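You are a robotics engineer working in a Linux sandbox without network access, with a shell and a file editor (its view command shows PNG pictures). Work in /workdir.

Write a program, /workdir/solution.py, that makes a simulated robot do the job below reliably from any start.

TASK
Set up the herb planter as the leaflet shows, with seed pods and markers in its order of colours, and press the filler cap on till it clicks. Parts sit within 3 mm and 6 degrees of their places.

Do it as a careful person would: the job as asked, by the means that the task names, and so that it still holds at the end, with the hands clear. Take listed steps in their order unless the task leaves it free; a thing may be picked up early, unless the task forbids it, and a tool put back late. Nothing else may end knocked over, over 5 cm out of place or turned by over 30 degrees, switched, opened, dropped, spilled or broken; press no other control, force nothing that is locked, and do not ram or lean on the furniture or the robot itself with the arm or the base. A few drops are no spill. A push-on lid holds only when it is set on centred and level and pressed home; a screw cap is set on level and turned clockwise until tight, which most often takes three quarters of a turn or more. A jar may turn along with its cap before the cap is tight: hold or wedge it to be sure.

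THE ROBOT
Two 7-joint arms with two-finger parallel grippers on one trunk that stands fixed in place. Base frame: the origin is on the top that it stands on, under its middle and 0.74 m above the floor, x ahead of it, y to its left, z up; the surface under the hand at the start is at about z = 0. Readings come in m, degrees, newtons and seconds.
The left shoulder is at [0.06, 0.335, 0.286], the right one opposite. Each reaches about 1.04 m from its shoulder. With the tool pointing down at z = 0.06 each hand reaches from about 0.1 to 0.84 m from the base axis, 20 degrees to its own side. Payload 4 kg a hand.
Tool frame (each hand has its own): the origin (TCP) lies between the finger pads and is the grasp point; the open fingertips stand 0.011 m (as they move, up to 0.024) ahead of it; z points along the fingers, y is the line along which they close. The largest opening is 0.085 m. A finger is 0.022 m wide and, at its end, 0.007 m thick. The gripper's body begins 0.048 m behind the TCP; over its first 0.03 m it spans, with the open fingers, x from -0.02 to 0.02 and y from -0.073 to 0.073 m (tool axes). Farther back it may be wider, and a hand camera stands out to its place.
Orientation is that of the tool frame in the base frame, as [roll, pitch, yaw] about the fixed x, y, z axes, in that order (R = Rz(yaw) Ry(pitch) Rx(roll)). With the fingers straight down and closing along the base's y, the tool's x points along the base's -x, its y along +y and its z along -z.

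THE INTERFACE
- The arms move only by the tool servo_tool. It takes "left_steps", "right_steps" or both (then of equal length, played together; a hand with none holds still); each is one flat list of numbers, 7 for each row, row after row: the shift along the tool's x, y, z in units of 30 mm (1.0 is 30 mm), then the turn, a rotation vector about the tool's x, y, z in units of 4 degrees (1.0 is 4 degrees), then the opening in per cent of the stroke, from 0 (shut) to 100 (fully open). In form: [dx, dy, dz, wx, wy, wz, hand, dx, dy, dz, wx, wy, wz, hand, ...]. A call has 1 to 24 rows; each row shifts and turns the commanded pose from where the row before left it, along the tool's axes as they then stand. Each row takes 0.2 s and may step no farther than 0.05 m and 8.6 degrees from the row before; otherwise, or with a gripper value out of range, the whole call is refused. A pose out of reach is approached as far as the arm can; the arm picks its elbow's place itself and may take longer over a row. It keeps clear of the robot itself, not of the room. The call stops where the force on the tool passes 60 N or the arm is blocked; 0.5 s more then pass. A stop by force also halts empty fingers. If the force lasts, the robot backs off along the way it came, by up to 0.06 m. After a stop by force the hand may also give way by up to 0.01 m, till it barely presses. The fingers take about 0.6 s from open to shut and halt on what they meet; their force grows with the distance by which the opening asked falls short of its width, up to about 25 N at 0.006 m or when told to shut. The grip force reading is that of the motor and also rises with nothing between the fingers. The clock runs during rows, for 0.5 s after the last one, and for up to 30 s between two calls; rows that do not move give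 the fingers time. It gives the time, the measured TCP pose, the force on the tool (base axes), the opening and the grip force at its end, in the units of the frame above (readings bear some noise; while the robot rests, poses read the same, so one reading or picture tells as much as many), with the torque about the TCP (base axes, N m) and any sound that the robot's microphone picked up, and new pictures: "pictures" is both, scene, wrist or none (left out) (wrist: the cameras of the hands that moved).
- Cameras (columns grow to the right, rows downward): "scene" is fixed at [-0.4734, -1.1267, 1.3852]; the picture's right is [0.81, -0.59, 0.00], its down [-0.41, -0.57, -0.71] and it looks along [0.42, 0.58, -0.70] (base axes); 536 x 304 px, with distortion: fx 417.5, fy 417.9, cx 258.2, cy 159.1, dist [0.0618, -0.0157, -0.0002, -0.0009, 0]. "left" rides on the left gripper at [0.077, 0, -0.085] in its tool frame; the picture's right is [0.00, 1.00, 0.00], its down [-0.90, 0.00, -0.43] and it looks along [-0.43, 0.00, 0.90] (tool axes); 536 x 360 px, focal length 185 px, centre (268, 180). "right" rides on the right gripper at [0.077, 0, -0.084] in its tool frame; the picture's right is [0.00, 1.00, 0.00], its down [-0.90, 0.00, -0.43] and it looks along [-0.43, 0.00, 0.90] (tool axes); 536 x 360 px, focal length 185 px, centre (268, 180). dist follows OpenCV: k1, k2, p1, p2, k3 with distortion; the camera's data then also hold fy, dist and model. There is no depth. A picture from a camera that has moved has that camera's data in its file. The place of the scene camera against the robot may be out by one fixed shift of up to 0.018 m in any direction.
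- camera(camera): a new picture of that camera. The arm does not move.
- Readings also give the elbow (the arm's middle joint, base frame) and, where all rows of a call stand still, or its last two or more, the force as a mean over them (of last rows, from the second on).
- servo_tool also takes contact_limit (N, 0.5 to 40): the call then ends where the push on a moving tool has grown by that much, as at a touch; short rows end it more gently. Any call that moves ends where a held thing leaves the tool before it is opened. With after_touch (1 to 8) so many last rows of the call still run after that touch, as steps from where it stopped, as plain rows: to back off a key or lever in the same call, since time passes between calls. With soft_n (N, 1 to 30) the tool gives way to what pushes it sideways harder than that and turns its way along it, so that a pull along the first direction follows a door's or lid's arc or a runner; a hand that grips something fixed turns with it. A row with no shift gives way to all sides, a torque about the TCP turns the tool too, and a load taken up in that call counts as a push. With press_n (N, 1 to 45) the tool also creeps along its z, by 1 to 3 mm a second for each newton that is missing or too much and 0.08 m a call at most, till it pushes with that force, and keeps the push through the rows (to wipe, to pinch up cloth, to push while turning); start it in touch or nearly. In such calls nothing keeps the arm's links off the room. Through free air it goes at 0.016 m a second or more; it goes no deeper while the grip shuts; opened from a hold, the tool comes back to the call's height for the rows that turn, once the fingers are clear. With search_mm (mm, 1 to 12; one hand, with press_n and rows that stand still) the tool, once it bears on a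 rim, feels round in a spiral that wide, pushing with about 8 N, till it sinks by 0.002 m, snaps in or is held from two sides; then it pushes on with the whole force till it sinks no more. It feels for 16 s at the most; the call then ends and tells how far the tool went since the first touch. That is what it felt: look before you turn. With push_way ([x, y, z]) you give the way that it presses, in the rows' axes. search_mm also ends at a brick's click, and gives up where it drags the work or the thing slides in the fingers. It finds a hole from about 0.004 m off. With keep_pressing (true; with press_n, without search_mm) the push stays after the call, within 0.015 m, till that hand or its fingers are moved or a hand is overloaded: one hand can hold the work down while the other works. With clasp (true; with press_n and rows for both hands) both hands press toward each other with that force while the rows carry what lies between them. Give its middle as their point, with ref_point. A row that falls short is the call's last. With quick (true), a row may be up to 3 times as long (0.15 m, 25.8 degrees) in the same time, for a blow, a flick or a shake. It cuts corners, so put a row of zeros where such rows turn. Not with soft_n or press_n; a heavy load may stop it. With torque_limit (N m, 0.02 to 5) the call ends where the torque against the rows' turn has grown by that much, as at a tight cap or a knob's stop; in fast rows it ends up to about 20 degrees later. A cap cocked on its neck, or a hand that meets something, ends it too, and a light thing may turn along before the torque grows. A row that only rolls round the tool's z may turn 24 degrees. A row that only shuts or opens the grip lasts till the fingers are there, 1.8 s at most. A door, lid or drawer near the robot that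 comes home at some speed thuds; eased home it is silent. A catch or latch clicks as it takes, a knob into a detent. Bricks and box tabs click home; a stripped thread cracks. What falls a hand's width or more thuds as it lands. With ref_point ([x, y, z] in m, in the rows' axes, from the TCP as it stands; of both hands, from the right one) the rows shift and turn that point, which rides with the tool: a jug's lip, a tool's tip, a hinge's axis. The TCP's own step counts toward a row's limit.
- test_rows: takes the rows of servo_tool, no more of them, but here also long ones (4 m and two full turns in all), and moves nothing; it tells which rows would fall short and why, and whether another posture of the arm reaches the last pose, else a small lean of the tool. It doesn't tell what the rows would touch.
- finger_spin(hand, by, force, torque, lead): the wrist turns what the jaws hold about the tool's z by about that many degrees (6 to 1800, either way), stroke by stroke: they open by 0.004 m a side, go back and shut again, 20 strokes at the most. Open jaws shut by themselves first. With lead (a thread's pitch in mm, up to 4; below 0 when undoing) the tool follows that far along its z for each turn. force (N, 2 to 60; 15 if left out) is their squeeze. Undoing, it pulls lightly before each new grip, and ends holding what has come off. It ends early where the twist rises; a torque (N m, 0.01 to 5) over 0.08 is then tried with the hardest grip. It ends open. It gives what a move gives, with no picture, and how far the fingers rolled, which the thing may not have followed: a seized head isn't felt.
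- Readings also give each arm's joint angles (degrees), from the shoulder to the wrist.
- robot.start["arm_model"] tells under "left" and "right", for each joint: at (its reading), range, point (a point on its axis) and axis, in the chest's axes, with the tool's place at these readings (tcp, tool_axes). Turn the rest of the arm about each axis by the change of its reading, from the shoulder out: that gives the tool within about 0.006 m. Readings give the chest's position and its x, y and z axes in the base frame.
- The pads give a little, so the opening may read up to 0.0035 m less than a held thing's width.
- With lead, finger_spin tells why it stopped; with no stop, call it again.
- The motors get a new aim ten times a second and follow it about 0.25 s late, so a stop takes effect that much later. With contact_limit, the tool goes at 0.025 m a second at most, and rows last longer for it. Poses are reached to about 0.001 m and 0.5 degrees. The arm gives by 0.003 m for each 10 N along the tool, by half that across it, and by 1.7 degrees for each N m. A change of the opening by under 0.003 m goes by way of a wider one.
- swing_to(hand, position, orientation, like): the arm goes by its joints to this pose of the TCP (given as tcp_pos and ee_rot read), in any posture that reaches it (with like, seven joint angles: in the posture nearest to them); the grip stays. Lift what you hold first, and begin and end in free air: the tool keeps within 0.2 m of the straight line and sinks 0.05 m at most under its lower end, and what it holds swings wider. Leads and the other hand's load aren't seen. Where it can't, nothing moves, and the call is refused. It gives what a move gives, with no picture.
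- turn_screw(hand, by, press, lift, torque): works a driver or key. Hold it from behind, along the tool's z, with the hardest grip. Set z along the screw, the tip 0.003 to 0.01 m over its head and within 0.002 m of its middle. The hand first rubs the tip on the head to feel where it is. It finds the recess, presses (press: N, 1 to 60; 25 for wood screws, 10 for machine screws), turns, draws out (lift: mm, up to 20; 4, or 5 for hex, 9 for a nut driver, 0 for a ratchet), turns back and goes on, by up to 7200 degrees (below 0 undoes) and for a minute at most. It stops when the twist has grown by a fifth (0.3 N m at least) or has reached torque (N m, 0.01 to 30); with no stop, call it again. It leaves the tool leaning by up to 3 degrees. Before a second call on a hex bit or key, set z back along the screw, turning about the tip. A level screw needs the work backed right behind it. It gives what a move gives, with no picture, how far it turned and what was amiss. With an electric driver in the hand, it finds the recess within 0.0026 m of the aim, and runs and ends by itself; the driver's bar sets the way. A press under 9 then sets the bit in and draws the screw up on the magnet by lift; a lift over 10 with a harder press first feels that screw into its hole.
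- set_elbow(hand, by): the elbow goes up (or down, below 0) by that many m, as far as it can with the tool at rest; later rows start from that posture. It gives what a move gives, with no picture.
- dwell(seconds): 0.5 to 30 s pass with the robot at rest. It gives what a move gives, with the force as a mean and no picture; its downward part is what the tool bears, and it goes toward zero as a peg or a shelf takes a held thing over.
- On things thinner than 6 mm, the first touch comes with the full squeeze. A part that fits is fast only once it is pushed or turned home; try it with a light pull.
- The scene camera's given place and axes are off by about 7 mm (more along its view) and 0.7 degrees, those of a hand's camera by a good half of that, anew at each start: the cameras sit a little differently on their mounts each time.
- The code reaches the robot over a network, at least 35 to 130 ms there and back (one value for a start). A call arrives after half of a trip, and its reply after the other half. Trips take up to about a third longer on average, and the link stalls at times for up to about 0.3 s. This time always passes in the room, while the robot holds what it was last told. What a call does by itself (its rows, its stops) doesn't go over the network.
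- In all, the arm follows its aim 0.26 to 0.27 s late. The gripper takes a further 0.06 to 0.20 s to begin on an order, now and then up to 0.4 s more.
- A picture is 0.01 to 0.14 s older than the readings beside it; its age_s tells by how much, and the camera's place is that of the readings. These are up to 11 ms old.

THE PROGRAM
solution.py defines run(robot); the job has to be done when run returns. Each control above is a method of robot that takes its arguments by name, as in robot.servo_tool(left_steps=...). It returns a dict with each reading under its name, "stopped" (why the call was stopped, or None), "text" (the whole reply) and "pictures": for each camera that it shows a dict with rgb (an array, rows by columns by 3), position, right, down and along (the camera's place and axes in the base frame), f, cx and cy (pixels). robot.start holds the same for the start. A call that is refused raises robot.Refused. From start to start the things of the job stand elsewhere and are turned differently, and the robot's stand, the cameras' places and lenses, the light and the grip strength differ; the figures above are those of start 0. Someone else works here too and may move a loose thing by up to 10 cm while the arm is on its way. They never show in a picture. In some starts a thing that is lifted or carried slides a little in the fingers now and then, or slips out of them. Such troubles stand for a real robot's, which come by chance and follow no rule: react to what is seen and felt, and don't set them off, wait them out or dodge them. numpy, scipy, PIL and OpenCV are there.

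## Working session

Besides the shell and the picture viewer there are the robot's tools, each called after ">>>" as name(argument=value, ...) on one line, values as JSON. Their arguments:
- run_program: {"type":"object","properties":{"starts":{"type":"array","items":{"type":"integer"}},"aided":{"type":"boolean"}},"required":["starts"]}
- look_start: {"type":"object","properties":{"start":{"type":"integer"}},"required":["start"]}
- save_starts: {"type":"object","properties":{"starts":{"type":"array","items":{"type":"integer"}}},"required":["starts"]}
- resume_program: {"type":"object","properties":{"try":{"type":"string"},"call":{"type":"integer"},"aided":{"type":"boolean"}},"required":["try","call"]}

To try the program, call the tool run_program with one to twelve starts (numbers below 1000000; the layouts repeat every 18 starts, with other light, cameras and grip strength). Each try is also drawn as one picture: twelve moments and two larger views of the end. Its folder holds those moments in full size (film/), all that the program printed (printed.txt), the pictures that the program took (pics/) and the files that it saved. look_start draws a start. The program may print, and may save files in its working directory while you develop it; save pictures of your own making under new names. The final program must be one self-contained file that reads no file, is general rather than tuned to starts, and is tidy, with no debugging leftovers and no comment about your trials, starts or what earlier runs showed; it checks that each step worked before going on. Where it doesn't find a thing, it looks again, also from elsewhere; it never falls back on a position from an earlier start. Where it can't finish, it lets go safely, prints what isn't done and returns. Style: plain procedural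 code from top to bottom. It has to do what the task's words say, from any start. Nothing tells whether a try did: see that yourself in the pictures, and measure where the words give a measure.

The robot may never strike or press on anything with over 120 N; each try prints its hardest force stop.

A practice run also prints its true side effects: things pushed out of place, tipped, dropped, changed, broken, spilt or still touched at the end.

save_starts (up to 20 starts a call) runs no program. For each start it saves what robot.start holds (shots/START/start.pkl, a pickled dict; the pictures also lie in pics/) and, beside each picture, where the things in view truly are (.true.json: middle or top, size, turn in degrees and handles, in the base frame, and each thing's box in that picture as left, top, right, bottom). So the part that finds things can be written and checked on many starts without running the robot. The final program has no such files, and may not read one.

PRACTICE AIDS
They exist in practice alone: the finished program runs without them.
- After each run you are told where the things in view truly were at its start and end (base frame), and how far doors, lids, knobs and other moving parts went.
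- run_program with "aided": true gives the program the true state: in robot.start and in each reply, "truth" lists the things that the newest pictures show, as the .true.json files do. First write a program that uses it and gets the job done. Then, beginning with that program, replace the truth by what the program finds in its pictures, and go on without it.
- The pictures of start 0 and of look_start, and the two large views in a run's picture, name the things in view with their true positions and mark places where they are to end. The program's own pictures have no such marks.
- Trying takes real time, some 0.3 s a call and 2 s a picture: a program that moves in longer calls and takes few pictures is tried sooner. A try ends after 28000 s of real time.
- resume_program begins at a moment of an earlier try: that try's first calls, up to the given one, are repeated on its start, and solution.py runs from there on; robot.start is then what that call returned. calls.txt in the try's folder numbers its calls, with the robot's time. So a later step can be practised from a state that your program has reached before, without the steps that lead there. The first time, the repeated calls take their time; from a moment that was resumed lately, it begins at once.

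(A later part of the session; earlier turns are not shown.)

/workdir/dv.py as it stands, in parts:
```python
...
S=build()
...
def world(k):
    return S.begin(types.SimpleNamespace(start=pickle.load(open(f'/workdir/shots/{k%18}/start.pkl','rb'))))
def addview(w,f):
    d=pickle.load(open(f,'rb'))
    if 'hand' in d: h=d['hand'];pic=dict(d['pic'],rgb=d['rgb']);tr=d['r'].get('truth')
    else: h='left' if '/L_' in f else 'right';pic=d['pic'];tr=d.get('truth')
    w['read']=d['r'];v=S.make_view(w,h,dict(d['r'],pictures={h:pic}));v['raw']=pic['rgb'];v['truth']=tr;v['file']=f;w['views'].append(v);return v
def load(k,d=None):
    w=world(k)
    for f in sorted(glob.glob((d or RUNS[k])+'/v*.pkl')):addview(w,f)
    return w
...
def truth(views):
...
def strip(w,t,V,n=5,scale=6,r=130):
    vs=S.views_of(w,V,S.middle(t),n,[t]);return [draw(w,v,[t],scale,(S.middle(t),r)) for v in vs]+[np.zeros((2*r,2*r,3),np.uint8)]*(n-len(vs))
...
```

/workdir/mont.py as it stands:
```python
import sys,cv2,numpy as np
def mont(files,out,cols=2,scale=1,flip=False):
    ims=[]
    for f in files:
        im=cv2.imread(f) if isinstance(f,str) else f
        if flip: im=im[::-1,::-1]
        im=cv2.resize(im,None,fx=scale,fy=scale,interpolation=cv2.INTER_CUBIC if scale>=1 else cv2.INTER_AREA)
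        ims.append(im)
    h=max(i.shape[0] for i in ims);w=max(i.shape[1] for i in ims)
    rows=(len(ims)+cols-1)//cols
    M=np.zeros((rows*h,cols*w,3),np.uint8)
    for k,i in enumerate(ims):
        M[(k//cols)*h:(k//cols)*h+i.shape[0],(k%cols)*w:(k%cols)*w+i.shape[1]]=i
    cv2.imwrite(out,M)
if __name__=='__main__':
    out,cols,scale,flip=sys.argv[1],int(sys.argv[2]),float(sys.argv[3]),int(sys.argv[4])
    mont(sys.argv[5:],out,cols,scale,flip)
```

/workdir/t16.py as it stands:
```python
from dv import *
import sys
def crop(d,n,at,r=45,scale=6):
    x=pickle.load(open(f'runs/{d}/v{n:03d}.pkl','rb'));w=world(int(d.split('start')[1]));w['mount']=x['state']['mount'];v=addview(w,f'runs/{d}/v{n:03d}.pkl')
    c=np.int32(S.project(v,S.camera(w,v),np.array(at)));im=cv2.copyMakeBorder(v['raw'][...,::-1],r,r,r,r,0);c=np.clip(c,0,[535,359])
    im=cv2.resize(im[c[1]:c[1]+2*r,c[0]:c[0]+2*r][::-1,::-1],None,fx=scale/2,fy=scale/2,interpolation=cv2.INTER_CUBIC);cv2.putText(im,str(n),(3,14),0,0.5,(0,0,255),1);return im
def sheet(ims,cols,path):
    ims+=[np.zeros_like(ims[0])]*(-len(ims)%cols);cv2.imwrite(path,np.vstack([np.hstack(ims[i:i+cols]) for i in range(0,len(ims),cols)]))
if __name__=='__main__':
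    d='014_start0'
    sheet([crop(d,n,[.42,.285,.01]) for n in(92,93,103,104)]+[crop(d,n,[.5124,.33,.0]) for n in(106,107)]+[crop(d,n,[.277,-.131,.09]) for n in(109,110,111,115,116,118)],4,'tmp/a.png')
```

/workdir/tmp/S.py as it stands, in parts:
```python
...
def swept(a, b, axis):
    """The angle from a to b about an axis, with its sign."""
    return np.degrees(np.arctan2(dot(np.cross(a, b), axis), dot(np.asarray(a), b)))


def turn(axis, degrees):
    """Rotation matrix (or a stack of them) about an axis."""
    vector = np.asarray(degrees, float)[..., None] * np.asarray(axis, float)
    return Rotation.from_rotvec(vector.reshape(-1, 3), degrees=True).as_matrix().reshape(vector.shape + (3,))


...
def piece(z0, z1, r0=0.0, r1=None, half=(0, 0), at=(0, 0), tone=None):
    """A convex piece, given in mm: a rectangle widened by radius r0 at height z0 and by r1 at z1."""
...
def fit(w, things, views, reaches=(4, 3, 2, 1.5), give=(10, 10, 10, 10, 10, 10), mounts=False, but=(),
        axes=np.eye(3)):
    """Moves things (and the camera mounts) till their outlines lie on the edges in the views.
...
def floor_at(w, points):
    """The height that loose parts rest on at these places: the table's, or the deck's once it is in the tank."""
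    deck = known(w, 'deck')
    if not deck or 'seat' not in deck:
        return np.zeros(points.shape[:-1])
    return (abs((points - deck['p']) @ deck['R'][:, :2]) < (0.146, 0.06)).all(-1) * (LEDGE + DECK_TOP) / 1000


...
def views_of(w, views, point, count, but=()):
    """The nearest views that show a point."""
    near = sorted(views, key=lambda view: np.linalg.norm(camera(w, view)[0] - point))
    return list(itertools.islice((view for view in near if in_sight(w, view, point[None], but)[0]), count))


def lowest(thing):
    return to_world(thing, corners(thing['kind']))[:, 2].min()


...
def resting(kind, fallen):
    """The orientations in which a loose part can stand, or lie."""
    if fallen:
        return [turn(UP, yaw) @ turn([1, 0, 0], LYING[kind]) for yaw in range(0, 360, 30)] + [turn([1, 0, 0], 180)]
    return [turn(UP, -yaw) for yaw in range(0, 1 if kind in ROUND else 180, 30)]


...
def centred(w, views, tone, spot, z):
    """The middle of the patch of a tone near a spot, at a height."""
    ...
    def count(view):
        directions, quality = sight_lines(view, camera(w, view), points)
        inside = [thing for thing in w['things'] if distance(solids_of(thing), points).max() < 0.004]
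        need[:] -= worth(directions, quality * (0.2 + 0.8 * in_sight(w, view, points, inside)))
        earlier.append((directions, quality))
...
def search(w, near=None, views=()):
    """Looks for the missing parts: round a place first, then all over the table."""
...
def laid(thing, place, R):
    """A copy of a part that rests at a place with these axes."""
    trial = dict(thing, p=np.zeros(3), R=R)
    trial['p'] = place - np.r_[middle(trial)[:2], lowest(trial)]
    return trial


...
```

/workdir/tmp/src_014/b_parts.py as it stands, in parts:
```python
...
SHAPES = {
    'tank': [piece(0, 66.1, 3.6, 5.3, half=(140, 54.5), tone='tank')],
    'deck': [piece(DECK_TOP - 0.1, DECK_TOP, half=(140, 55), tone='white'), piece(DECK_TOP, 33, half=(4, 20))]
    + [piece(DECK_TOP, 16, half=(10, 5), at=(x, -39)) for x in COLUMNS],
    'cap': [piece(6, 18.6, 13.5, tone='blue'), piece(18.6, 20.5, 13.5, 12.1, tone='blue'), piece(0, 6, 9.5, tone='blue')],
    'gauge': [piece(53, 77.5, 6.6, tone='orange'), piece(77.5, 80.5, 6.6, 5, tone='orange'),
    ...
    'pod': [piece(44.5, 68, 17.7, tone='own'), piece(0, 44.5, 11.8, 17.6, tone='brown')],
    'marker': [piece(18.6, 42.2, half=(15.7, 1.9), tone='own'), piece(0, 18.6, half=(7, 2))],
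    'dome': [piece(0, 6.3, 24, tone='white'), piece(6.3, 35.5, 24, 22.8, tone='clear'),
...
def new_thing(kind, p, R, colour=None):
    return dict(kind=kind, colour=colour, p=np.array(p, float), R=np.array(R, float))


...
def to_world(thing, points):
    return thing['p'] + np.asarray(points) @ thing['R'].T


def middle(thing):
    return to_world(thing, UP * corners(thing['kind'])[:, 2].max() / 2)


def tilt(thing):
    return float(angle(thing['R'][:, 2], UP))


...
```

View /workdir/tmp/a.png

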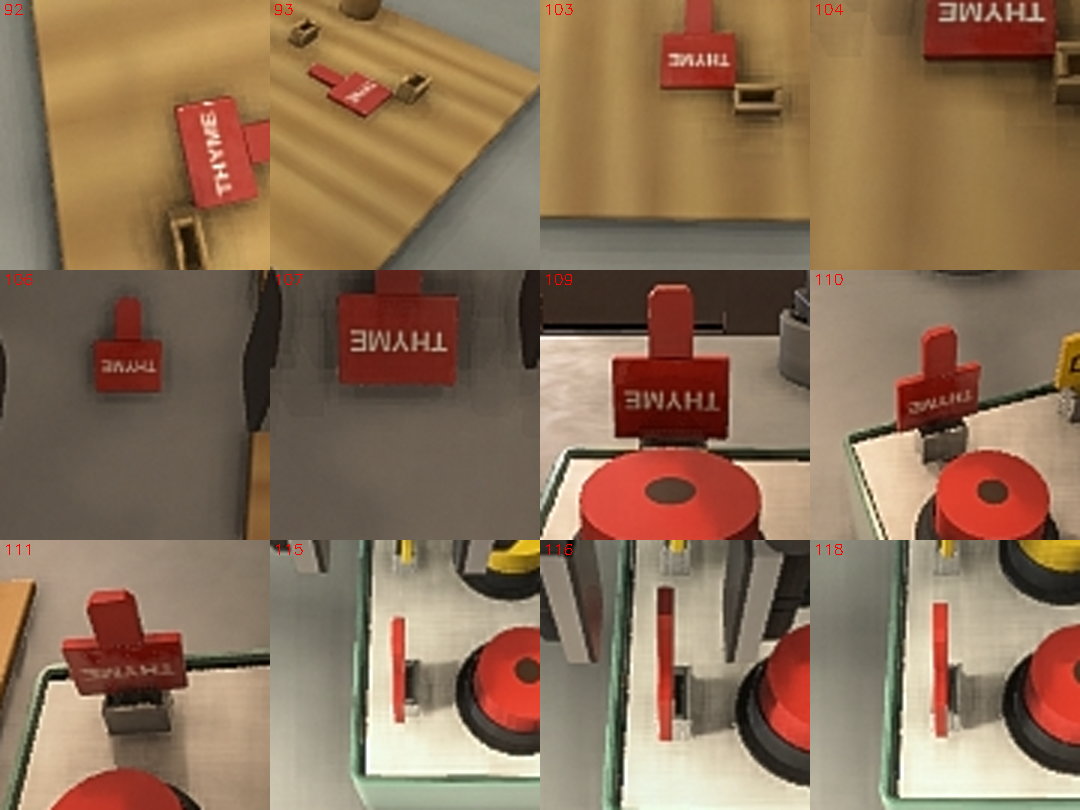

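```bash
cd /workdir && cat > t17.py <<'E'
from t16 import *
d='014_start9'
x=pickle.load(open(f'runs/{d}/v044.pkl','rb'));held=np.array(x['r']['right_tcp_pos'])
sheet([crop(d,n,[.194,.277,.02],36,7) for n in(39,42,43)]+[crop(d,44,held,36,7)]+[crop(d,n,[.1524,.0987,.01],36,7) for n in(45,46,47,52)]+[crop(d,n,[.408,-.198,.07],36,7) for n in(55,56,57,66)],4,'tmp/a.png')
E
OMP_NUM_THREADS=1 python t17.py; awk '/^PUT cap score 0.6/{f=1} /^PICK cap left/{f=0} f' runs/014_start9/printed.txt | sed 's/  */ /g' | cut -c1-150; grep -n 'cap' runs/014_start9/printed.txt | grep 'PICK\|NOT\|GONE' | cut -c1-130; grep -c snap runs/014_start9/printed.txt
```

```text
PUT cap score 0.6 [0.154 0.104 0.0135]
 . r 384.6 n 16 p [ 0.136 -0.145 0.204] err [-0.1 -0.9 -2.6] 0.2 sw -1 roll 246 q7 65.5 F [-0.4, 0.2, -0.5] w 0.0296 
 . r 386.0 n 4 p [ 0.173 -0.038 0.184] err [-2.1 0.4 0.8] 0.3 sw -4 roll 230 q7 48.6 F [0.5, 0.4, 0.0] w 0.0296 
 . r 387.4 n 4 p [0.149 0.105 0.155] err [ 2.3 -1.2 -0.4] 0.2 sw -4 roll 220 q7 39.2 F [-0.2, -1.0, -0.1] w 0.0296 
 test every row is in reach
 . r 388.3 n 1 p [0.149 0.105 0.154] err [ 0. 0. -0.1] 0.1 sw -4 roll 220 q7 39.2 F [0.1, 0.1, -0.6] w 0.0296 
 pic 44
 hold cap match 0.56 63 first 0.56 shift [-0.8 0.1 0.7] [ 0. -1.4 0. ]
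 . r 389.2 n 1 p [0.145 0.106 0.155] err [-0.3 0.3 0.4] 0.1 sw -4 roll 221 q7 39.5 F [-0.4, 0.2, 0.5] w 0.0296 
 . r 391.2 n 7 p [0.145 0.107 0.075] err [-0.7 0.6 -0.3] 0.1 sw -6 roll 214 q7 30.7 F [0.3, 0.1, -0.1] w 0.0296 
 . r 392.0 n 1 p [0.146 0.106 0.076] err [0.5 0. 1.4] 0.2 sw -6 roll 214 q7 30.8 F [0.5, -0.2, -0.6] w 0.0296 
 . r 392.8 n 1 p [0.146 0.106 0.076] err [ 0.4 -0.1 -0.3] 0.1 sw -5 roll 214 q7 30.8 F [-0.6, -0.6, -0.9] w 0.0296 
 . r 393.6 n 1 p [0.146 0.106 0.076] err [ 0.4 -0.2 -0.1] 0.6 sw -6 roll 214 q7 31.4 F [-0.5, -0.6, -0.7] w 0.0296 
 . r 394.4 n 1 p [0.146 0.107 0.076] err [-0.1 1.2 -0.1] 0.1 sw -6 roll 214 q7 30.9 F [0.2, 0.3, 0.1] w 0.0296 
 . r 395.2 n 1 p [0.146 0.106 0.076] err [ 0.4 -0.4 0. ] 0.5 sw -6 roll 214 q7 30.8 F [1.1, 0.6, 0.6] w 0.0296 
 . r 399.5 n 20 p [0.145 0.105 0.029] err [-0.6 -0.7 10.6] 0.1 sw -7 roll 210 q7 26.1 F [-0.1, -1.0, 1.3] w 0.0296 {'contact_limit': 4} stopped in row
 lower [0. 0.] [-0.6 -0.7 2.6]
 . r 400.5 n 1 p [0.145 0.105 0.029] err [ 0. -0.1 -0.1] 0.0 sw -6 roll 210 q7 26.1 F [-0.5, -0.2, -0.6] w 0.0369 
 . r 402.7 n 8 p [0.146 0.101 0.155] err [ 1.1 -4. 2. ] 0.2 sw -8 roll 221 q7 36.3 F [-0.8, -0.7, 0.3] w 0.0369 
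241:PICK cap right lean 135 total 1.7 [0.1937 0.2766 0.0285] tilt 180 goal None t 262.9
274:PICK cap right lean -135 total 1.6 [0.1944 0.2771 0.0285] tilt 180 goal None t 322.8
317:PICK cap left lean -50 total 1.3 [0.154  0.104  0.0135] tilt 90 goal -108 t 402.7
339:GONE cap [0.154  0.104  0.0135]
356:PICK cap right lean 10 total 2.4 [ 0.1524  0.0987 -0.0038] tilt 4 goal -108 t 459.9
423:NOT SEATED cap
432:GONE cap [ 0.4048 -0.1977  0.0589]
454:PICK cap left lean 0 total 2.4 [ 0.4101 -0.2005  0.062 ] tilt 4 goal -108 t 559.2
0
```

View /workdir/tmp/a.png

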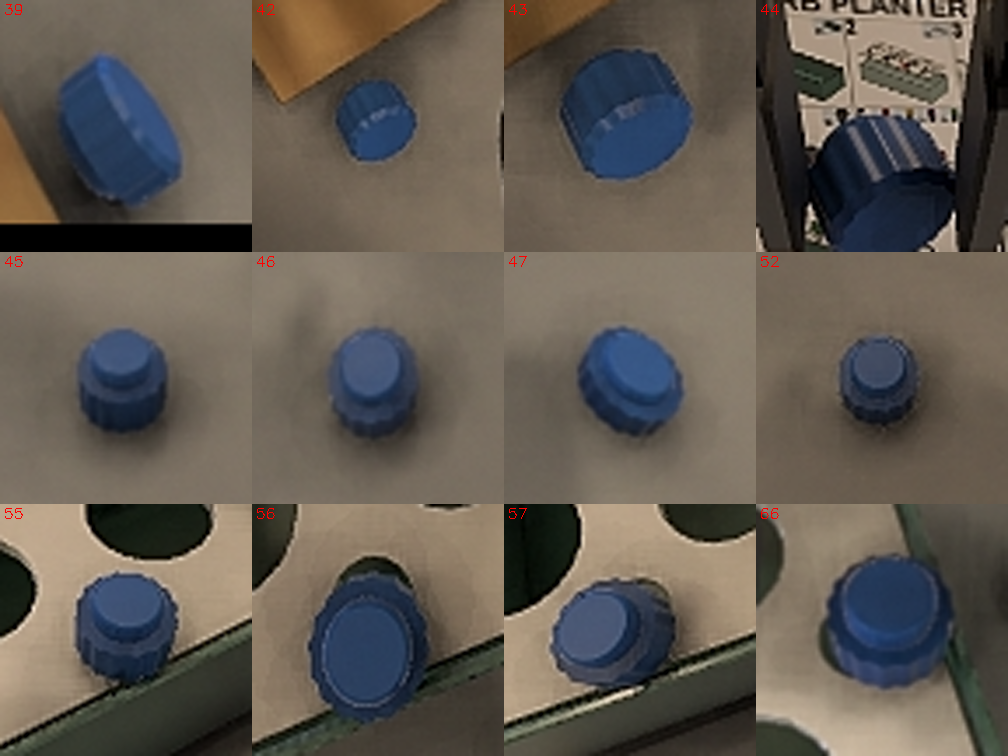

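```bash
cd /workdir && ./an.sh 014_start1 190 | tail -12; awk '/left the tool/{c++} c>=1' runs/014_start1/printed.txt | grep -n 'spot\|pic \|survey\|PICK\|left the' | sed 's/  */ /g' | awk '/PICK dome/{f=1} f' | cut -c1-110 | head -70 | tr '\n' '|'; grep -o 'sprouting dome[^;]*' runs/014_start1/printed.txt | head -2
```

```text
PICK gauge left lean 10 total 3.2 [0.3232 0.3485 0. ] tilt 0 goal -108 t 287.3
  [43] hold gauge match 0.39 54 first 0.39 shift [0.3 -0. -0.4] [-0. 0.1 0. ]
PICK cup right lean 10 total 2.8 [0.4169 -0.5859 0.008 ] tilt 0 goal 42 t 461.1
  [58]DOUBT dome [0.3287 -0.6206 0.0059]
PICK dome right lean 0 total 3.1 [0.3289 -0.62 0.0046] tilt 12 goal -108 t 823.5
  [98] . r 849.0 n 9 p [0.33 -0.629 0.176] F [0.2, -0.2, -0.4] w 0.0458 {'heard': 'thud', 'hardest press of base, trunk or arm so far': '46 N'}
  [98] . r 850.2 n 16 p [0.368 -0.59 0.175] F [2.7, 4.2, -1.4] w 0.0 stopped in row 3 (right hand): the held thing left the tool; the commanded pose is now the measured one {'hardest press o
  [98]PUT FAILED False
PICK dome right lean 20 total 2.8 [0.1386 -0.5202 0.0044] tilt 0 goal -42 t 1048.9
  [375]STEP FAILED dome
  [375]Not done: 1 x dome
  [375]END t 2796.2 calls 1439 pics 375
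94:PICK dome right lean 10 total 3.1 [ 0.4001 -0.458 0.008 ] tilt 0 goal -108 t 962.4|105: pic 118|110: pic 119|123: pic 120|139: pic 121|144:PICK dome right lean 10 total 3.1 [ 0.2483 -0.6615 0. ] tilt 0 goal 108 t 1016.9|149: pic 122|155: pic 123|168: pic 124|179: pic 125|184:PICK dome right lean 20 total 2.8 [ 0.1386 -0.5202 0.0044] tilt 0 goal -42 t 1048.9|188: pic 126|194: pic 127|209: pic 128|225: pic 129|232: pic 130|235: pic 131|238: pic 132|241: pic 133|244: pic 134|247: pic 135|250: pic 136|253: pic 137|257: pic 138|262: pic 139|271: pic 140|275: pic 141|278: pic 142|290: pic 143|310:survey 412 views 14 need 0.4578|311:spots ring [0.25 0.23 0.17]|322: pic 144|325: pic 145|328: pic 146|331: pic 147|334: pic 148|337: pic 149|341: pic 150|344: pic 151|347: pic 152|350: pic 153|357: pic 154|361: pic 155|371: pic 156|374: pic 157|377: pic 158|387: pic 159|388:survey 412 views 16 need 0.276|389:spots ring [0.25 0.23 0.22 0.19 0.18 0.16]|390: spot [ 0.7415 -0.0243 0.012 ] dome 0.2509 59 6|391: spot [ 0.3315 -0.2943 0.0688] dome 0.2987 212 85|392: spot [ 0.5665 -0.3593 0.004 ] dome 0.2084 173 6|398: pic 160|401: pic 161|405: pic 162|453: pic 163|456: pic 164|459: pic 165|464: pic 166|467: pic 167|475: pic 168|479: pic 169|487: pic 170|490: pic 171|494: pic 172|495:survey 412 views 13 need 0.7042|496:spots ring [0.21 0.21 0.2 0.19 0.19 0.14]|497: spot [ 0.6815 -0.0493 0.012 ] dome 0.3119 159 12|498: spot [ 0.4165 -0.6368 0.012 ] dome 0.2911 274 86|499: spot [ 0.7415 -0.0293 0.012 ] dome 0.1147 161 86|
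```

```bash
cd /workdir && cat > t17.py <<'E'
from t16 import *
d='014_start1';P=np.array([.406,-.63,.02]);c=[]
for n in range(99,175):
    x=pickle.load(open(f'runs/{d}/v{n:03d}.pkl','rb'));pos=np.array(x['pic']['position']);u=(P-pos);z=u@x['pic']['along']
    if z>0.05 and abs(u@x['pic']['right']/z)<1.2 and abs(u@x['pic']['down']/z)<0.7:c.append((np.linalg.norm(u),n))
    for t in x['r'].get('truth') or []:
        if 'dome' in t['name'] and np.linalg.norm(t['centre']-P)<0.03:T=t
print(T,sorted(c)[:12])
sheet([crop(d,n,P,45,6) for _,n in sorted(c)[:8]],4,'tmp/a.png')
E
OMP_NUM_THREADS=1 python t17.py
```

```text
{'name': 'sprouting dome', 'centre': [0.406, -0.63, 0.02], 'size': [0.048, 0.048, 0.04], 'yaw': 48.0, 'tilt': 180, 'foot_top_z': [0.0, 0.04]} [(np.float64(0.22952500953055205), 119), (np.float64(0.25017172102378), 99), (np.float64(0.2696672208482151), 151), (np.float64(0.2709349183844711), 103), (np.float64(0.2782425919948274), 102), (np.float64(0.2797216294818833), 135), (np.float64(0.2863425047037202), 100), (np.float64(0.2938839396768731), 118), (np.float64(0.296670136683826), 144), (np.float64(0.29839782170786705), 173), (np.float64(0.2996198090914551), 160), (np.float64(0.3033051433787432), 113)]
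```

View /workdir/tmp/a.png

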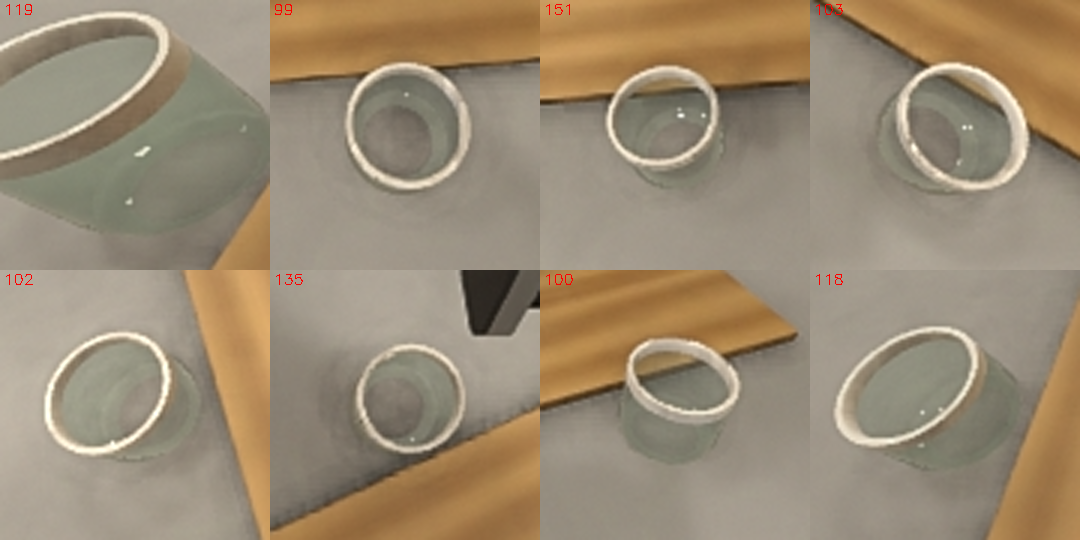

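```bash
cd /workdir && python - <<'E'
s=open('src/b_parts.py').read()
s=s.replace("""    'marker': [piece(18.6, 42.2, half=(15.7, 1.9), tone='own'), piece(0, 18.6, half=(7, 2))],""","""    'marker': [piece(18.6, 42.2, half=(15.7, 1.9), tone='own'), piece(12, 18.6, half=(6, 1.9), tone='own'),
               piece(0, 12, half=(6, 1.9))],""")
open('src/b_parts.py','w').write(s)
E
cat > t18.py <<'E'
from dv import *
def setup(d,ns,drop):
    w=world(int(d.split('start')[1]));st=pickle.load(open(f'runs/{d}/v{ns[-1]:03d}.pkl','rb'))['state'];w['mount']=st['mount']
    V=[addview(w,f'runs/{d}/v{n:03d}.pkl') for n in ns];w.update({a:b for a,b in st.items() if b is not None});w['held']={}
    w['things']=[t for t in w['things'] if np.linalg.norm(S.middle(t)-drop)>0.03];return w,V
def alltrials(w,V,spot,kind,tone):
    out=[];views=S.views_of(w,V,spot,6);floor=S.floor_at(w,spot)
    for R in S.resting(kind,False)+S.resting(kind,True):
        t=S.new_thing(kind,np.zeros(3),R,tone if tone in S.COLOURS else None);mark=S.middle(t) if kind=='cup' else S.to_world(t,S.SHAPES[kind][0]['centre']);z=floor+0.004-S.lowest(t)
        t['p']=np.r_[S.centred(w,views,tone,spot,z+mark[2])-mark[:2],z];S.fit(w,[t],views[:3],(6,4,2),give=(6,6,3,4,4,15));m1=t['match']
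        S.fit(w,[t],views,(3,2,1.5,1.5),give=(5,5,3,6,6,10));out.append((round(t['match'],2),round(m1,2),round(S.tilt(t)),round(float(S.swept([1,0,0],t['R'][:,2]*[1,1,0],S.UP))),round(S.lowest(t)*1000,1)))
    print(len(views),[tuple(map(float,o)) for o in sorted(out)[::-1][:6]])
if __name__=='__main__':
  for d,ns,spot,kind,tone in [('014_start9',range(1,36),[.194,.277,.014],'cap','blue'),('014_start9',(39,40,41),[.194,.277,.014],'cap','blue'),('014_start9',range(46,52),[.1524,.0987,.01],'cap','blue'),('014_start9',range(58,65),[.41,-.2,.075],'cap','blue'),
   ('014_start0',range(89,95),[.42,.27,.01],'marker','red'),('014_start0',range(110,115),[.277,-.131,.09],'marker','red'),('014_start1',range(99,104),[.406,-.63,.038],'dome','ring')]:
    spot=np.array(spot);w,V=setup(d,list(ns),spot);V=[v for v in V if v['gap']>0.07];print(d,ns,kind);alltrials(w,V,spot,kind,tone)
E
OMP_NUM_THREADS=1 python t18.py
```

```text
014_start9 range(1, 36) cap
6 [(0.66, 0.66, 172.0, 147.0, 5.8), (0.66, 0.61, 81.0, 175.0, 0.4), (0.65, 0.66, 97.0, 87.0, 0.1), (0.64, 0.61, 96.0, 66.0, -0.2), (0.63, 0.62, 8.0, -46.0, 1.1), (0.62, 0.57, 92.0, 35.0, 0.7)]
014_start9 (39, 40, 41) cap
3 [(0.61, 0.6, 87.0, 180.0, 1.1), (0.6, 0.57, 177.0, 148.0, 5.5), (0.57, 0.56, 83.0, 157.0, 0.4), (0.54, 0.53, 90.0, 63.0, 0.3), (0.54, 0.51, 5.0, -24.0, 0.9), (0.53, 0.51, 87.0, -29.0, 0.8)]
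014_start9 range(46, 52) cap
6 [(0.79, 0.83, 4.0, -1.0, -4.5), (0.75, 0.76, 176.0, 172.0, 0.0), (0.7, 0.61, 90.0, 87.0, -4.5), (0.69, 0.6, 98.0, 174.0, -5.0), (0.68, 0.66, 90.0, -29.0, -3.7), (0.67, 0.6, 97.0, 119.0, -5.0)]
014_start9 range(58, 65) cap
6 [(0.84, 0.86, 179.0, -96.0, 65.7), (0.82, 0.88, 4.0, 79.0, 61.4), (0.67, 0.61, 99.0, -61.0, 60.0), (0.66, 0.58, 95.0, -89.0, 60.7), (0.62, 0.53, 95.0, -123.0, 60.6), (0.6, 0.5, 91.0, 123.0, 61.5)]
014_start0 range(89, 95) marker
5 [(0.82, 0.81, 90.0, -1.0, 8.2), (0.74, 0.33, 89.0, -2.0, 7.9), (0.74, 0.25, 90.0, 0.0, 8.1), (0.68, 0.68, 89.0, 180.0, 8.0), (0.53, 0.28, 91.0, -90.0, 7.5), (0.52, 0.28, 90.0, 89.0, 7.7)]
014_start0 range(110, 115) marker
5 [(0.41, 0.35, 3.0, 134.0, 68.6), (0.32, 0.27, 2.0, -162.0, 64.7), (0.3, 0.23, 3.0, 171.0, 63.4), (0.27, 0.19, 4.0, 63.0, 69.2), (0.25, 0.2, 94.0, -86.0, 71.1), (0.25, 0.2, 7.0, -85.0, 71.8)]
014_start1 range(99, 104) dome
5 [(0.6, 0.57, 180.0, 124.0, 1.6), (0.31, 0.3, 3.0, -165.0, 0.1), (0.22, 0.16, 95.0, -144.0, 7.6), (0.21, 0.16, 83.0, 35.0, 7.6), (0.2, 0.17, 94.0, 90.0, 5.7), (0.19, 0.17, 90.0, 120.0, 9.0)]
```

```bash
cd /workdir && cat > t19.py <<'E'
from t18 import *
from scipy.optimize import minimize
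cases=[]
def case(d,ns,spot,Rs):
    spot=np.array(spot);w,V=setup(d,list(ns),spot);V=S.views_of(w,[v for v in V if v['gap']>0.05],spot,6);best=None
    for R in Rs:
        t=S.laid(S.new_thing('cap',np.zeros(3),np.eye(3)),np.r_[S.centred(w,V,'blue',spot,spot[2]),spot[2]-0.012],R);S.fit(w,[t],V,(6,4,3,2,1.5,1.5),give=(5,5,3,6,6,15))
        if best is None or t['match']>best['match']:best=t
    print(d,len(V),best['match'],S.tilt(best),S.lowest(best));cases.append((w,V,best))
T=[S.turn(S.UP,y)@S.turn([1,0,0],56) for y in range(0,360,30)]
case('014_start9',(36,39,40,41,42,43),[.194,.277,.012],T)
case('014_start9',range(45,54),[.1524,.0987,.012],[S.turn([1,0,0],180)])
case('014_start9',range(55,67),[.41,-.2,.077],[S.turn([1,0,0],180)])
case('014_start12',range(1,37),[0.1704,0.0885,.012],[np.eye(3)])
def shape(x):
    rp,rb,z0,z1,z2,ct,cb,hb=x
    S.SHAPES['cap']=[S.piece(z0+hb,z1,rb,tone='blue'),S.piece(z1,z2,rb,rb-ct,tone='blue'),S.piece(z0,z0+hb,rb-cb,rb,tone='blue'),S.piece(0,z0,rp,tone='blue')]
def cost(x,show=False):
    shape(x);out=[]
    for w,V,t in cases:
        t=dict(t);S.fit(w,[t],V,(2,1.5,1.5),give=(3,3,3,4,4,4));out.append((t['match'],S.tilt(t),S.lowest(t)*1000))
    if show:print(np.round(x,1),np.round(out,2).tolist())
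    return -sum(o[0] for o in out)
x=np.array([9.5,13.5,6,18.6,20.5,1.4,0.5,1.5]);c=cost(x,True)
for step in(0.6,0.6,0.3,0.3):
    for i in range(8):
        for s in(1,-1):
            y=x.copy();y[i]+=s*step;cy=cost(y)
            if cy<c-0.002:x,c=y,cy;break
    cost(x,True)
ims=[]
for w,V,t in cases:
    S.fit(w,[t],V,(2,1.5,1.5),give=(3,3,3,4,4,4));ims.append(np.hstack(strip(w,t,V,5,5,105)))
cv2.imwrite('tmp/a.png',np.vstack(ims))
E
OMP_NUM_THREADS=1 python t19.py
```

```text
014_start9 5 0.8238581039253685 49.84243438726081 -0.00031978133496475027
014_start9 6 0.841775985222292 172.74981515966888 -0.0013157390855132317
014_start9 6 0.8502818777068509 177.65443492345423 0.06534625199529577
014_start12 6 0.8479665857398667 2.2400185699613346 -0.0005555990718876047
[ 9.5 13.5  6.  18.6 20.5  1.4  0.5  1.5] [[0.79, 48.18, -0.37], [0.85, 171.4, -1.11], [0.85, 176.97, 65.81], [0.81, 3.42, -0.94]]
[ 8.9 13.5  5.4 18.6 20.5  1.4  0.5  1.5] [[0.86, 48.18, 0.05], [0.86, 172.32, -0.92], [0.86, 176.9, 65.5], [0.82, 3.06, -0.74]]
[ 8.9 13.5  5.4 18.6 20.5  1.4  0.5  1.5] [[0.86, 48.18, 0.05], [0.86, 172.32, -0.92], [0.86, 176.9, 65.5], [0.82, 3.06, -0.74]]
[ 8.9 13.5  5.4 18.6 20.5  1.4  0.5  1.5] [[0.86, 48.18, 0.05], [0.86, 172.32, -0.92], [0.86, 176.9, 65.5], [0.82, 3.06, -0.74]]
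[ 8.9 13.5  5.4 18.6 20.5  1.4  0.5  1.5] [[0.86, 48.18, 0.05], [0.86, 172.32, -0.92], [0.86, 176.9, 65.5], [0.82, 3.06, -0.74]]
```

View /workdir/tmp/a.png

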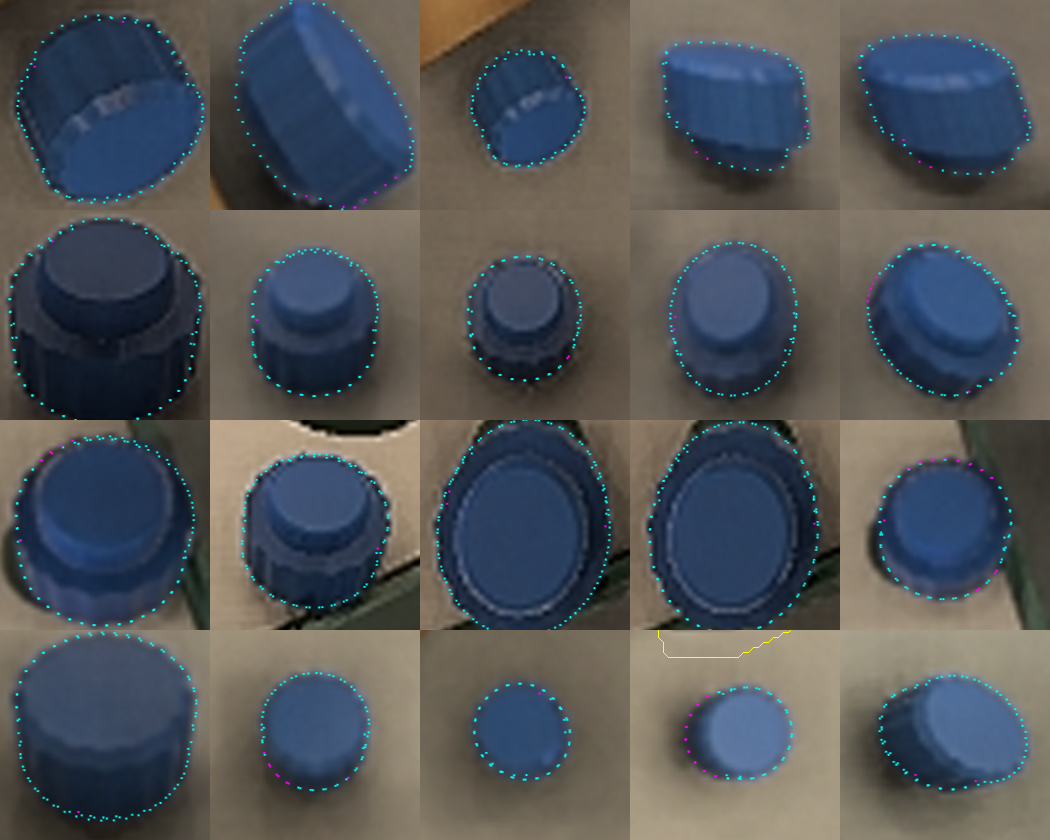

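```bash
cd /workdir && grep -n 'calibrate' runs/014_start16/printed.txt | sed 's/  */ /g'| cut -c1-260; awk '/NOT SEATED cup/{print prev5; exit} {a[NR]=$0; prev5=a[NR-22]}' runs/014_start16/printed.txt >/dev/null; grep -v '^   \. ' runs/014_start16/printed.txt | grep -B16 -A12 -m1 'NOT SEATED' | sed 's/  */ /g' | cut -c1-170; ./an.sh 014_start12 150 | tail -12
```

```text
29:calibrate [('tank', [0.3665, -0.172, 0.0], 0.0, 0.83)] [ 1.4 -2.2 0.5 3.1 2.6 4.2] [ 2.7 1.2 3.4 0.5 -9.9 -4.1]
130:calibrate [('tank', [0.3667, -0.172, 0.0], 0.0, 0.8)] [-0.9 0.9 6.1 13.2 -1.3 3.2] [ 2.8 1.2 3.3 0.4 -10.1 -3.7]
131:calibrate [('tank', [0.3668, -0.172, 0.0], 0.0, 0.8), ('deck', [0.3669, 0.0751, 0.0085], 0.2, 0.9)] [-1. 0.1 6.2 9.3 -1. 2.8] [ 2.6 1. 3.6 0.3 -9.7 -3. ]
 AUDIT cup [ 0.3 -0.5 -0.3] tilt 0/0 
 pic 52
 AUDIT cup [-1.4 -0.2 -4.5] tilt 1/0 
PUT cup score 1.3 [ 0.3709 -0.2805 0.0187]
 test every row is in reach
 pic 53
 hold cup match 0.82 73 first 0.82 shift [-1.3 -0.2 1.4] [ 0.1 -0.1 -0. ]
 AUDIT cup [-0.9 -0.3 -2.1] tilt 0/1; cup [-2. -1.3 -3.2] tilt 0/1 
 lower [0. 0.] [ 0.3 -0.2 -2.7]
 pic 54
 refit cup 1 match 0.85 43 [ 2.2 2. -1.4] tilt 1
 pic 55
 pic 56
survey 4 views 3 need 0.0
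 AUDIT cup [-2.1 -1.5 -0.6] tilt 0/0 
 refit cup 3 match 0.88 226 [ 2.4 2.2 -0.8] tilt 1
NOT SEATED cup
 pic 57
 pic 58
survey 4 views 2 need 0.0
 refit cup 0 match 0.00 0 [0. 0. 0.] tilt 0
GONE cup [ 0.3709 -0.2805 0.0187]
 pic 59
 pic 60
 pic 61
 pic 62
 pic 63
survey 49 views 7 need 0.0326
spots black [0.79 0.66 0.53 0.45 0.44 0.37]
  [100]NO PLAN pod
  [103]NO PLAN pod
  [106]NO PLAN pod
  [109]NO PLAN pod
  [112]NO PLAN pod
  [115]NO PLAN pod
  [118]NO PLAN pod
  [121]NO PLAN pod
  [124]STEP FAILED pod
PICK dome right lean 20 total 2.7 [0.238 -0.3917 0.008 ] tilt 0 goal -42 t 1734.9
  [156]Not done: 1 x pod
  [156]END t 1769.3 calls 817 pics 156
```

```bash
cd /workdir && cat > st1.py <<'E'
import glob,re,sys,numpy as np,collections
num=lambda s:np.array([float(x) for x in s.split()])
for f in sorted(glob.glob(f'/workdir/runs/{sys.argv[1]}_start*/printed.txt')):
    D=collections.defaultdict(list);cal=''
    for l in open(f):
        if l.startswith('calibrate'):cal=re.sub(' +',' ',l[l.rindex(')]')+2:].strip())
        if l.startswith('PICK') and 'FAILED' not in l:
            kind=re.search(r'(deck|cap|gauge|cup|pod|marker|dome)',l)[1];hand=re.search('left|right',l)[0];n=0
        elif l.startswith('PUT'):n=9
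        elif l.startswith('  AUDIT') and 'kind' in dir() and l.count('[')==1:
            n+=1;e=num(re.search(r'\[(.*?)\]',l)[1])
            if n==2 and np.linalg.norm(e)<15:D[hand].append((kind,e))
    del kind
    print(f.split('/')[3],cal)
    for h,v in D.items():print('    ',h,' '.join('%s(%.1f,%.1f)'%(k[:2],np.linalg.norm(e[:2]),e[2]) for k,e in v))
E
python st1.py 014
```

```text
014_start0 [-2.2 -1.9 -3.7 2.5 7.6 -3.1] [-1.1 1.7 -6.1 1. 4.9 -6.4]
     left de(0.4,-0.2) cu(0.2,-0.3) cu(0.3,-0.3) cu(0.7,-0.3) po(0.2,0.0) po(0.5,-0.0) po(0.0,-0.0) ma(0.6,-0.3) ma(0.6,-0.9) ma(0.6,-0.9) ma(0.6,-0.9)
     right cu(0.6,-0.3) cu(0.5,-0.7) po(0.2,-0.0) do(0.4,-0.5) do(0.4,-0.5) do(0.1,-0.5) do(0.0,-0.5)
014_start1 [ 0.1 4.9 1.7 -0.5 -3.3 1.3] [-5.6 -5.2 4.9 -3.1 6.3 -2.4]
     left de(0.4,0.1) cu(0.3,-0.3) po(0.2,-0.0) ma(0.3,-0.9)
     right cu(0.1,-0.3) cu(0.2,-0.3) cu(0.1,-1.2) cu(0.2,-1.3) po(0.7,0.0) po(0.5,-0.0) po(0.2,0.0) ma(0.3,-0.9) ma(0.4,-0.9) do(0.4,-0.3) do(0.2,-0.5) do(0.3,-0.5) do(0.4,-0.5)
014_start10 [-0.5 4.6 -0.3 4.9 -0.1 5.9] [ 0.1 4.9 6.1 1.3 5.7 -4.4]
     left de(0.2,-0.5) cu(0.4,-0.3) cu(0.9,-0.3) cu(0.7,-0.3) po(0.4,-0.0) po(0.4,-0.0) ma(0.3,-0.9) ma(0.3,-0.9) ma(0.4,-0.9) ma(0.1,-0.9) do(0.7,-0.5) do(0.3,-0.5) do(0.4,-1.4)
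     right cu(0.4,-0.3) cu(0.5,0.3) po(0.6,-0.0) po(0.5,-0.0) do(0.3,-0.5)
014_start12 [ 1.1 0.6 4. 2.4 -3.2 4.3] [-0.1 -1.8 -1.8 3.9 0. 3.1]
     left de(0.1,-0.2) cu(0.3,-0.3) cu(0.4,-0.3) po(0.4,-0.0) po(0.4,0.3) ma(0.1,-0.9)
     right cu(0.7,-0.3) cu(0.2,-0.3) cu(0.4,-0.3) po(0.3,0.0) po(0.4,0.3) ma(0.4,-0.9) ma(2.0,-2.9) do(0.4,-0.5) do(0.6,-0.5) do(0.3,-0.5) do(0.1,-0.5)
014_start13 [-4.4 1.1 -2.8 1.9 3.3 3.7] [ 0.2 -1.3 -7.8 4.4 1.9 -3.1]
     right de(0.2,-0.1) cu(0.2,-0.3) po(0.3,-0.0) po(0.4,-0.0) po(0.9,-0.0) do(0.4,-0.5) do(0.5,-0.5) do(0.5,-0.5)
     left cu(0.6,-0.3) cu(0.2,-0.3) cu(0.4,-0.3) po(0.1,0.0) ma(0.4,-0.2) ma(0.3,-0.9) ma(0.3,-0.9) do(0.0,-0.5)
014_start14 [-1.4 -1.5 4.1 -3.6 6.1 6.6] [ 0.4 0.6 1.2 1.9 -2.8 -5.5]
014_start15 [-0.9 1.3 -1.3 -5.3 4.3 -7. ] [ 0.3 2.1 7.1 -0.8 -1.8 6.2]
     right de(0.2,0.0) cu(0.1,-0.3) po(0.5,0.0) po(0.3,0.0) po(0.7,-0.0) ma(0.7,-0.9) ma(0.6,-0.9) ma(0.5,0.0) do(0.1,-0.5) do(0.5,-0.2) do(0.3,-0.5) do(0.0,-0.4)
     left cu(0.5,-0.3) cu(0.2,-0.3) cu(0.2,-0.3) cu(0.3,-0.3) po(0.0,0.0) ma(0.5,-0.9)
014_start16 [-1. 0.1 6.2 9.3 -1. 2.8] [ 2.6 1. 3.6 0.3 -9.7 -3. ]
     left de(0.2,0.0) cu(0.5,-1.9) cu(0.3,-0.3) po(0.1,-0.0) ma(0.2,-0.9)
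     right cu(1.4,-4.5) cu(0.4,-0.3) po(0.5,0.0) po(0.3,-0.0) po(0.6,-0.0) ma(0.1,-0.9) ma(0.2,-0.9) do(0.1,-0.5) do(0.3,-0.5) do(0.1,-0.9) do(0.1,-0.5)
014_start17 [ 2. -4. 3.1 -0.2 -1.3 -5.5] [ 1.4 -3.9 -5.6 -2.2 1.8 -0.5]
     right de(0.0,-0.2) ca(0.6,-0.8) cu(0.6,-1.6) po(0.2,-0.0) po(0.1,0.0) po(0.6,-0.0) po(0.4,-0.0) po(0.7,0.3) po(0.9,-3.7) ma(0.1,-0.9) do(0.7,-0.5) do(0.4,-0.5) do(0.1,-0.5) do(1.9,-0.5) do(0.4,0.1)
     left cu(0.4,-0.3) cu(0.2,-0.3) cu(0.4,-0.3) po(0.6,0.0) po(0.7,0.3) po(0.4,0.3) ma(0.3,-0.9) ma(0.1,-0.9) ma(0.2,-0.9) ma(0.6,-0.9) ma(0.5,-0.6) ma(0.9,-1.3) do(0.4,-0.5)
014_start3 [ 2. 3.5 -0. 2.1 3.3 3.1] [ 6. -2. 8.6 -1.8 0.3 -4.7]
     right de(0.1,1.0) cu(0.5,-0.3) cu(0.5,-0.3) cu(0.6,-0.3) cu(0.2,-0.3) po(0.1,0.0) po(0.1,-0.0) po(0.3,0.0) ma(0.1,-0.9) ma(0.4,-0.9) do(1.1,-0.5) do(0.6,-0.5) do(0.1,-0.5)
     left po(0.8,0.0) ma(0.4,-0.9) do(0.1,-0.5)
014_start8 [-1.1 -1.7 -0.7 -4.1 -2.4 -2.4] [ 1.6 0.6 -1.6 1.2 -0.5 3. ]
     left de(0.3,0.4) ma(0.4,0.0)
     right cu(0.2,-0.3) cu(0.1,-1.6) cu(0.1,-0.3) cu(0.4,-0.3) po(0.3,-0.0) po(0.1,-0.0) po(0.3,-0.0) po(0.3,0.0) ma(0.5,-0.9) ma(0.3,-0.9) do(0.2,-0.5) do(0.1,-0.5) do(0.1,-0.5) do(0.2,-0.5)
014_start9 [ 1.2 1.2 -2. -1.8 6.5 2.6] [-0.8 -2.2 7.3 6. -1.2 -0.3]
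     right de(0.3,0.3) cu(0.3,-0.3) cu(0.2,-0.3) cu(0.2,0.3) po(0.3,0.0) po(0.4,-0.0) po(0.4,0.0) po(0.5,0.0) ma(0.4,-0.9) ma(0.9,-0.9) do(1.0,-0.5) do(0.6,-0.5) do(0.3,-0.5)
     left cu(0.7,-0.3) ma(0.6,-0.5) do(0.7,-0.5)
```

```bash
cd /workdir && cat > t20.py <<'E'
from dv import *
import re
cases={}
for d in sorted(glob.glob('runs/014_start*')):
    pic=0;todo=[];n=9
    for l in open(d+'/printed.txt'):
        if l.startswith('   pic'):pic=int(l.split()[1])
        if l.startswith('PICK') and 'FAILED' not in l:kind=re.search(r'(deck|cap|gauge|cup|pod|marker|dome)',l)[1];n=0;up='tilt 0' in l
        elif l.startswith('PUT'):n=9
        elif l.startswith('  AUDIT') and l.count('[')==1:
            n+=1
            if n==2 and up and kind in('cup','pod','dome','marker'):todo.append((kind,pic))
    for kind,pic in todo[::2]:
        w=world(int(d.split('start')[1]));st=pickle.load(open(f'{d}/v{pic:03d}.pkl','rb'))['state'];w['mount']=st['mount'];V=[addview(w,f'{d}/v{k:03d}.pkl') for k in(pic-1,pic)]
        T=[t for t in truth(V[1:]) if t['kind']==kind and t['tilt']<1]
        if not T:continue
        t=min(T,key=lambda t:np.linalg.norm(t['p']-V[1]['tool'][0]))
        if np.linalg.norm((t['p']-V[1]['tool'][0])[:2])<0.04:
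            if kind=='marker':t['R']=S.turn(S.UP,-90)
            t['p'][2]=min((0,0.008),key=lambda z:abs(z-t['p'][2]));w['things']=[];cases.setdefault(kind,[]).append((w,V,t))
def ev(kind):
    E=[]
    for w,V,t in cases[kind]:
        u=dict(t);S.fit(w,[u],V,(3,2,1.5,1.5),give=(3,3,3,3,3,3));E.append(np.r_[(u['p']-t['p'])*1000,S.tilt(u),u['match']])
    E=np.array(E);print(kind,len(E),'xy %.2f'%np.hypot(E[:,0],E[:,1]).mean(),'z %.2f+-%.2f tilt %.1f match %.3f'%(E[:,2].mean(),E[:,2].std(),E[:,3].mean(),E[:,4].mean()))
for k in cases:ev(k)
for a,b,c,z0,z1 in[(0,0,0,46.3,49.4),(0,-.3,0,46.3,49.4),(0,-.6,0,46.3,49.4),(0,-.3,-.4,46.3,49.4),(-.5,-.3,0,46.3,49.4),(.5,-.3,0,46.3,49.4),(0,0,0,45.5,48.5),(0,-.3,0,46.3,48.5),(0,-.3,0,45.5,48.5)]:
    S.SHAPES['cup']=[S.piece(0,z0,14+a,20.2+a,tone='black'),S.piece(z0,z1,24.3+b,tone='black'),S.piece(z1,59.4,19.7+c,tone='black')];print(a,b,c,z0,z1,end=' ');ev('cup')
E
OMP_NUM_THREADS=1 python t20.py
```

```text
cup 23 xy 0.48 z -1.23+-0.61 tilt 0.5 match 0.873
pod 22 xy 0.63 z -0.29+-0.62 tilt 0.5 match 0.851
marker 19 xy 0.79 z 0.21+-0.47 tilt 0.9 match 0.782
dome 20 xy 0.99 z -0.70+-0.58 tilt 0.9 match 0.678
0 0 0 46.3 49.4 cup 23 xy 0.48 z -1.23+-0.61 tilt 0.5 match 0.873
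0 -0.3 0 46.3 49.4 cup 23 xy 0.47 z -0.76+-0.64 tilt 0.3 match 0.867
0 -0.6 0 46.3 49.4 cup 23 xy 0.49 z -0.40+-0.69 tilt 0.5 match 0.835
0 -0.3 -0.4 46.3 49.4 cup 23 xy 0.53 z -0.20+-0.66 tilt 0.3 match 0.880
-0.5 -0.3 0 46.3 49.4 cup 23 xy 0.91 z -0.58+-0.63 tilt 0.7 match 0.866
0.5 -0.3 0 46.3 49.4 cup 23 xy 0.82 z -0.91+-0.65 tilt 0.8 match 0.856
0 0 0 45.5 48.5 cup 23 xy 0.49 z -1.39+-0.65 tilt 0.8 match 0.845
0 -0.3 0 46.3 48.5 cup 23 xy 0.48 z -0.81+-0.66 tilt 0.3 match 0.837
0 -0.3 0 45.5 48.5 cup 23 xy 0.49 z -1.00+-0.66 tilt 0.4 match 0.829
```

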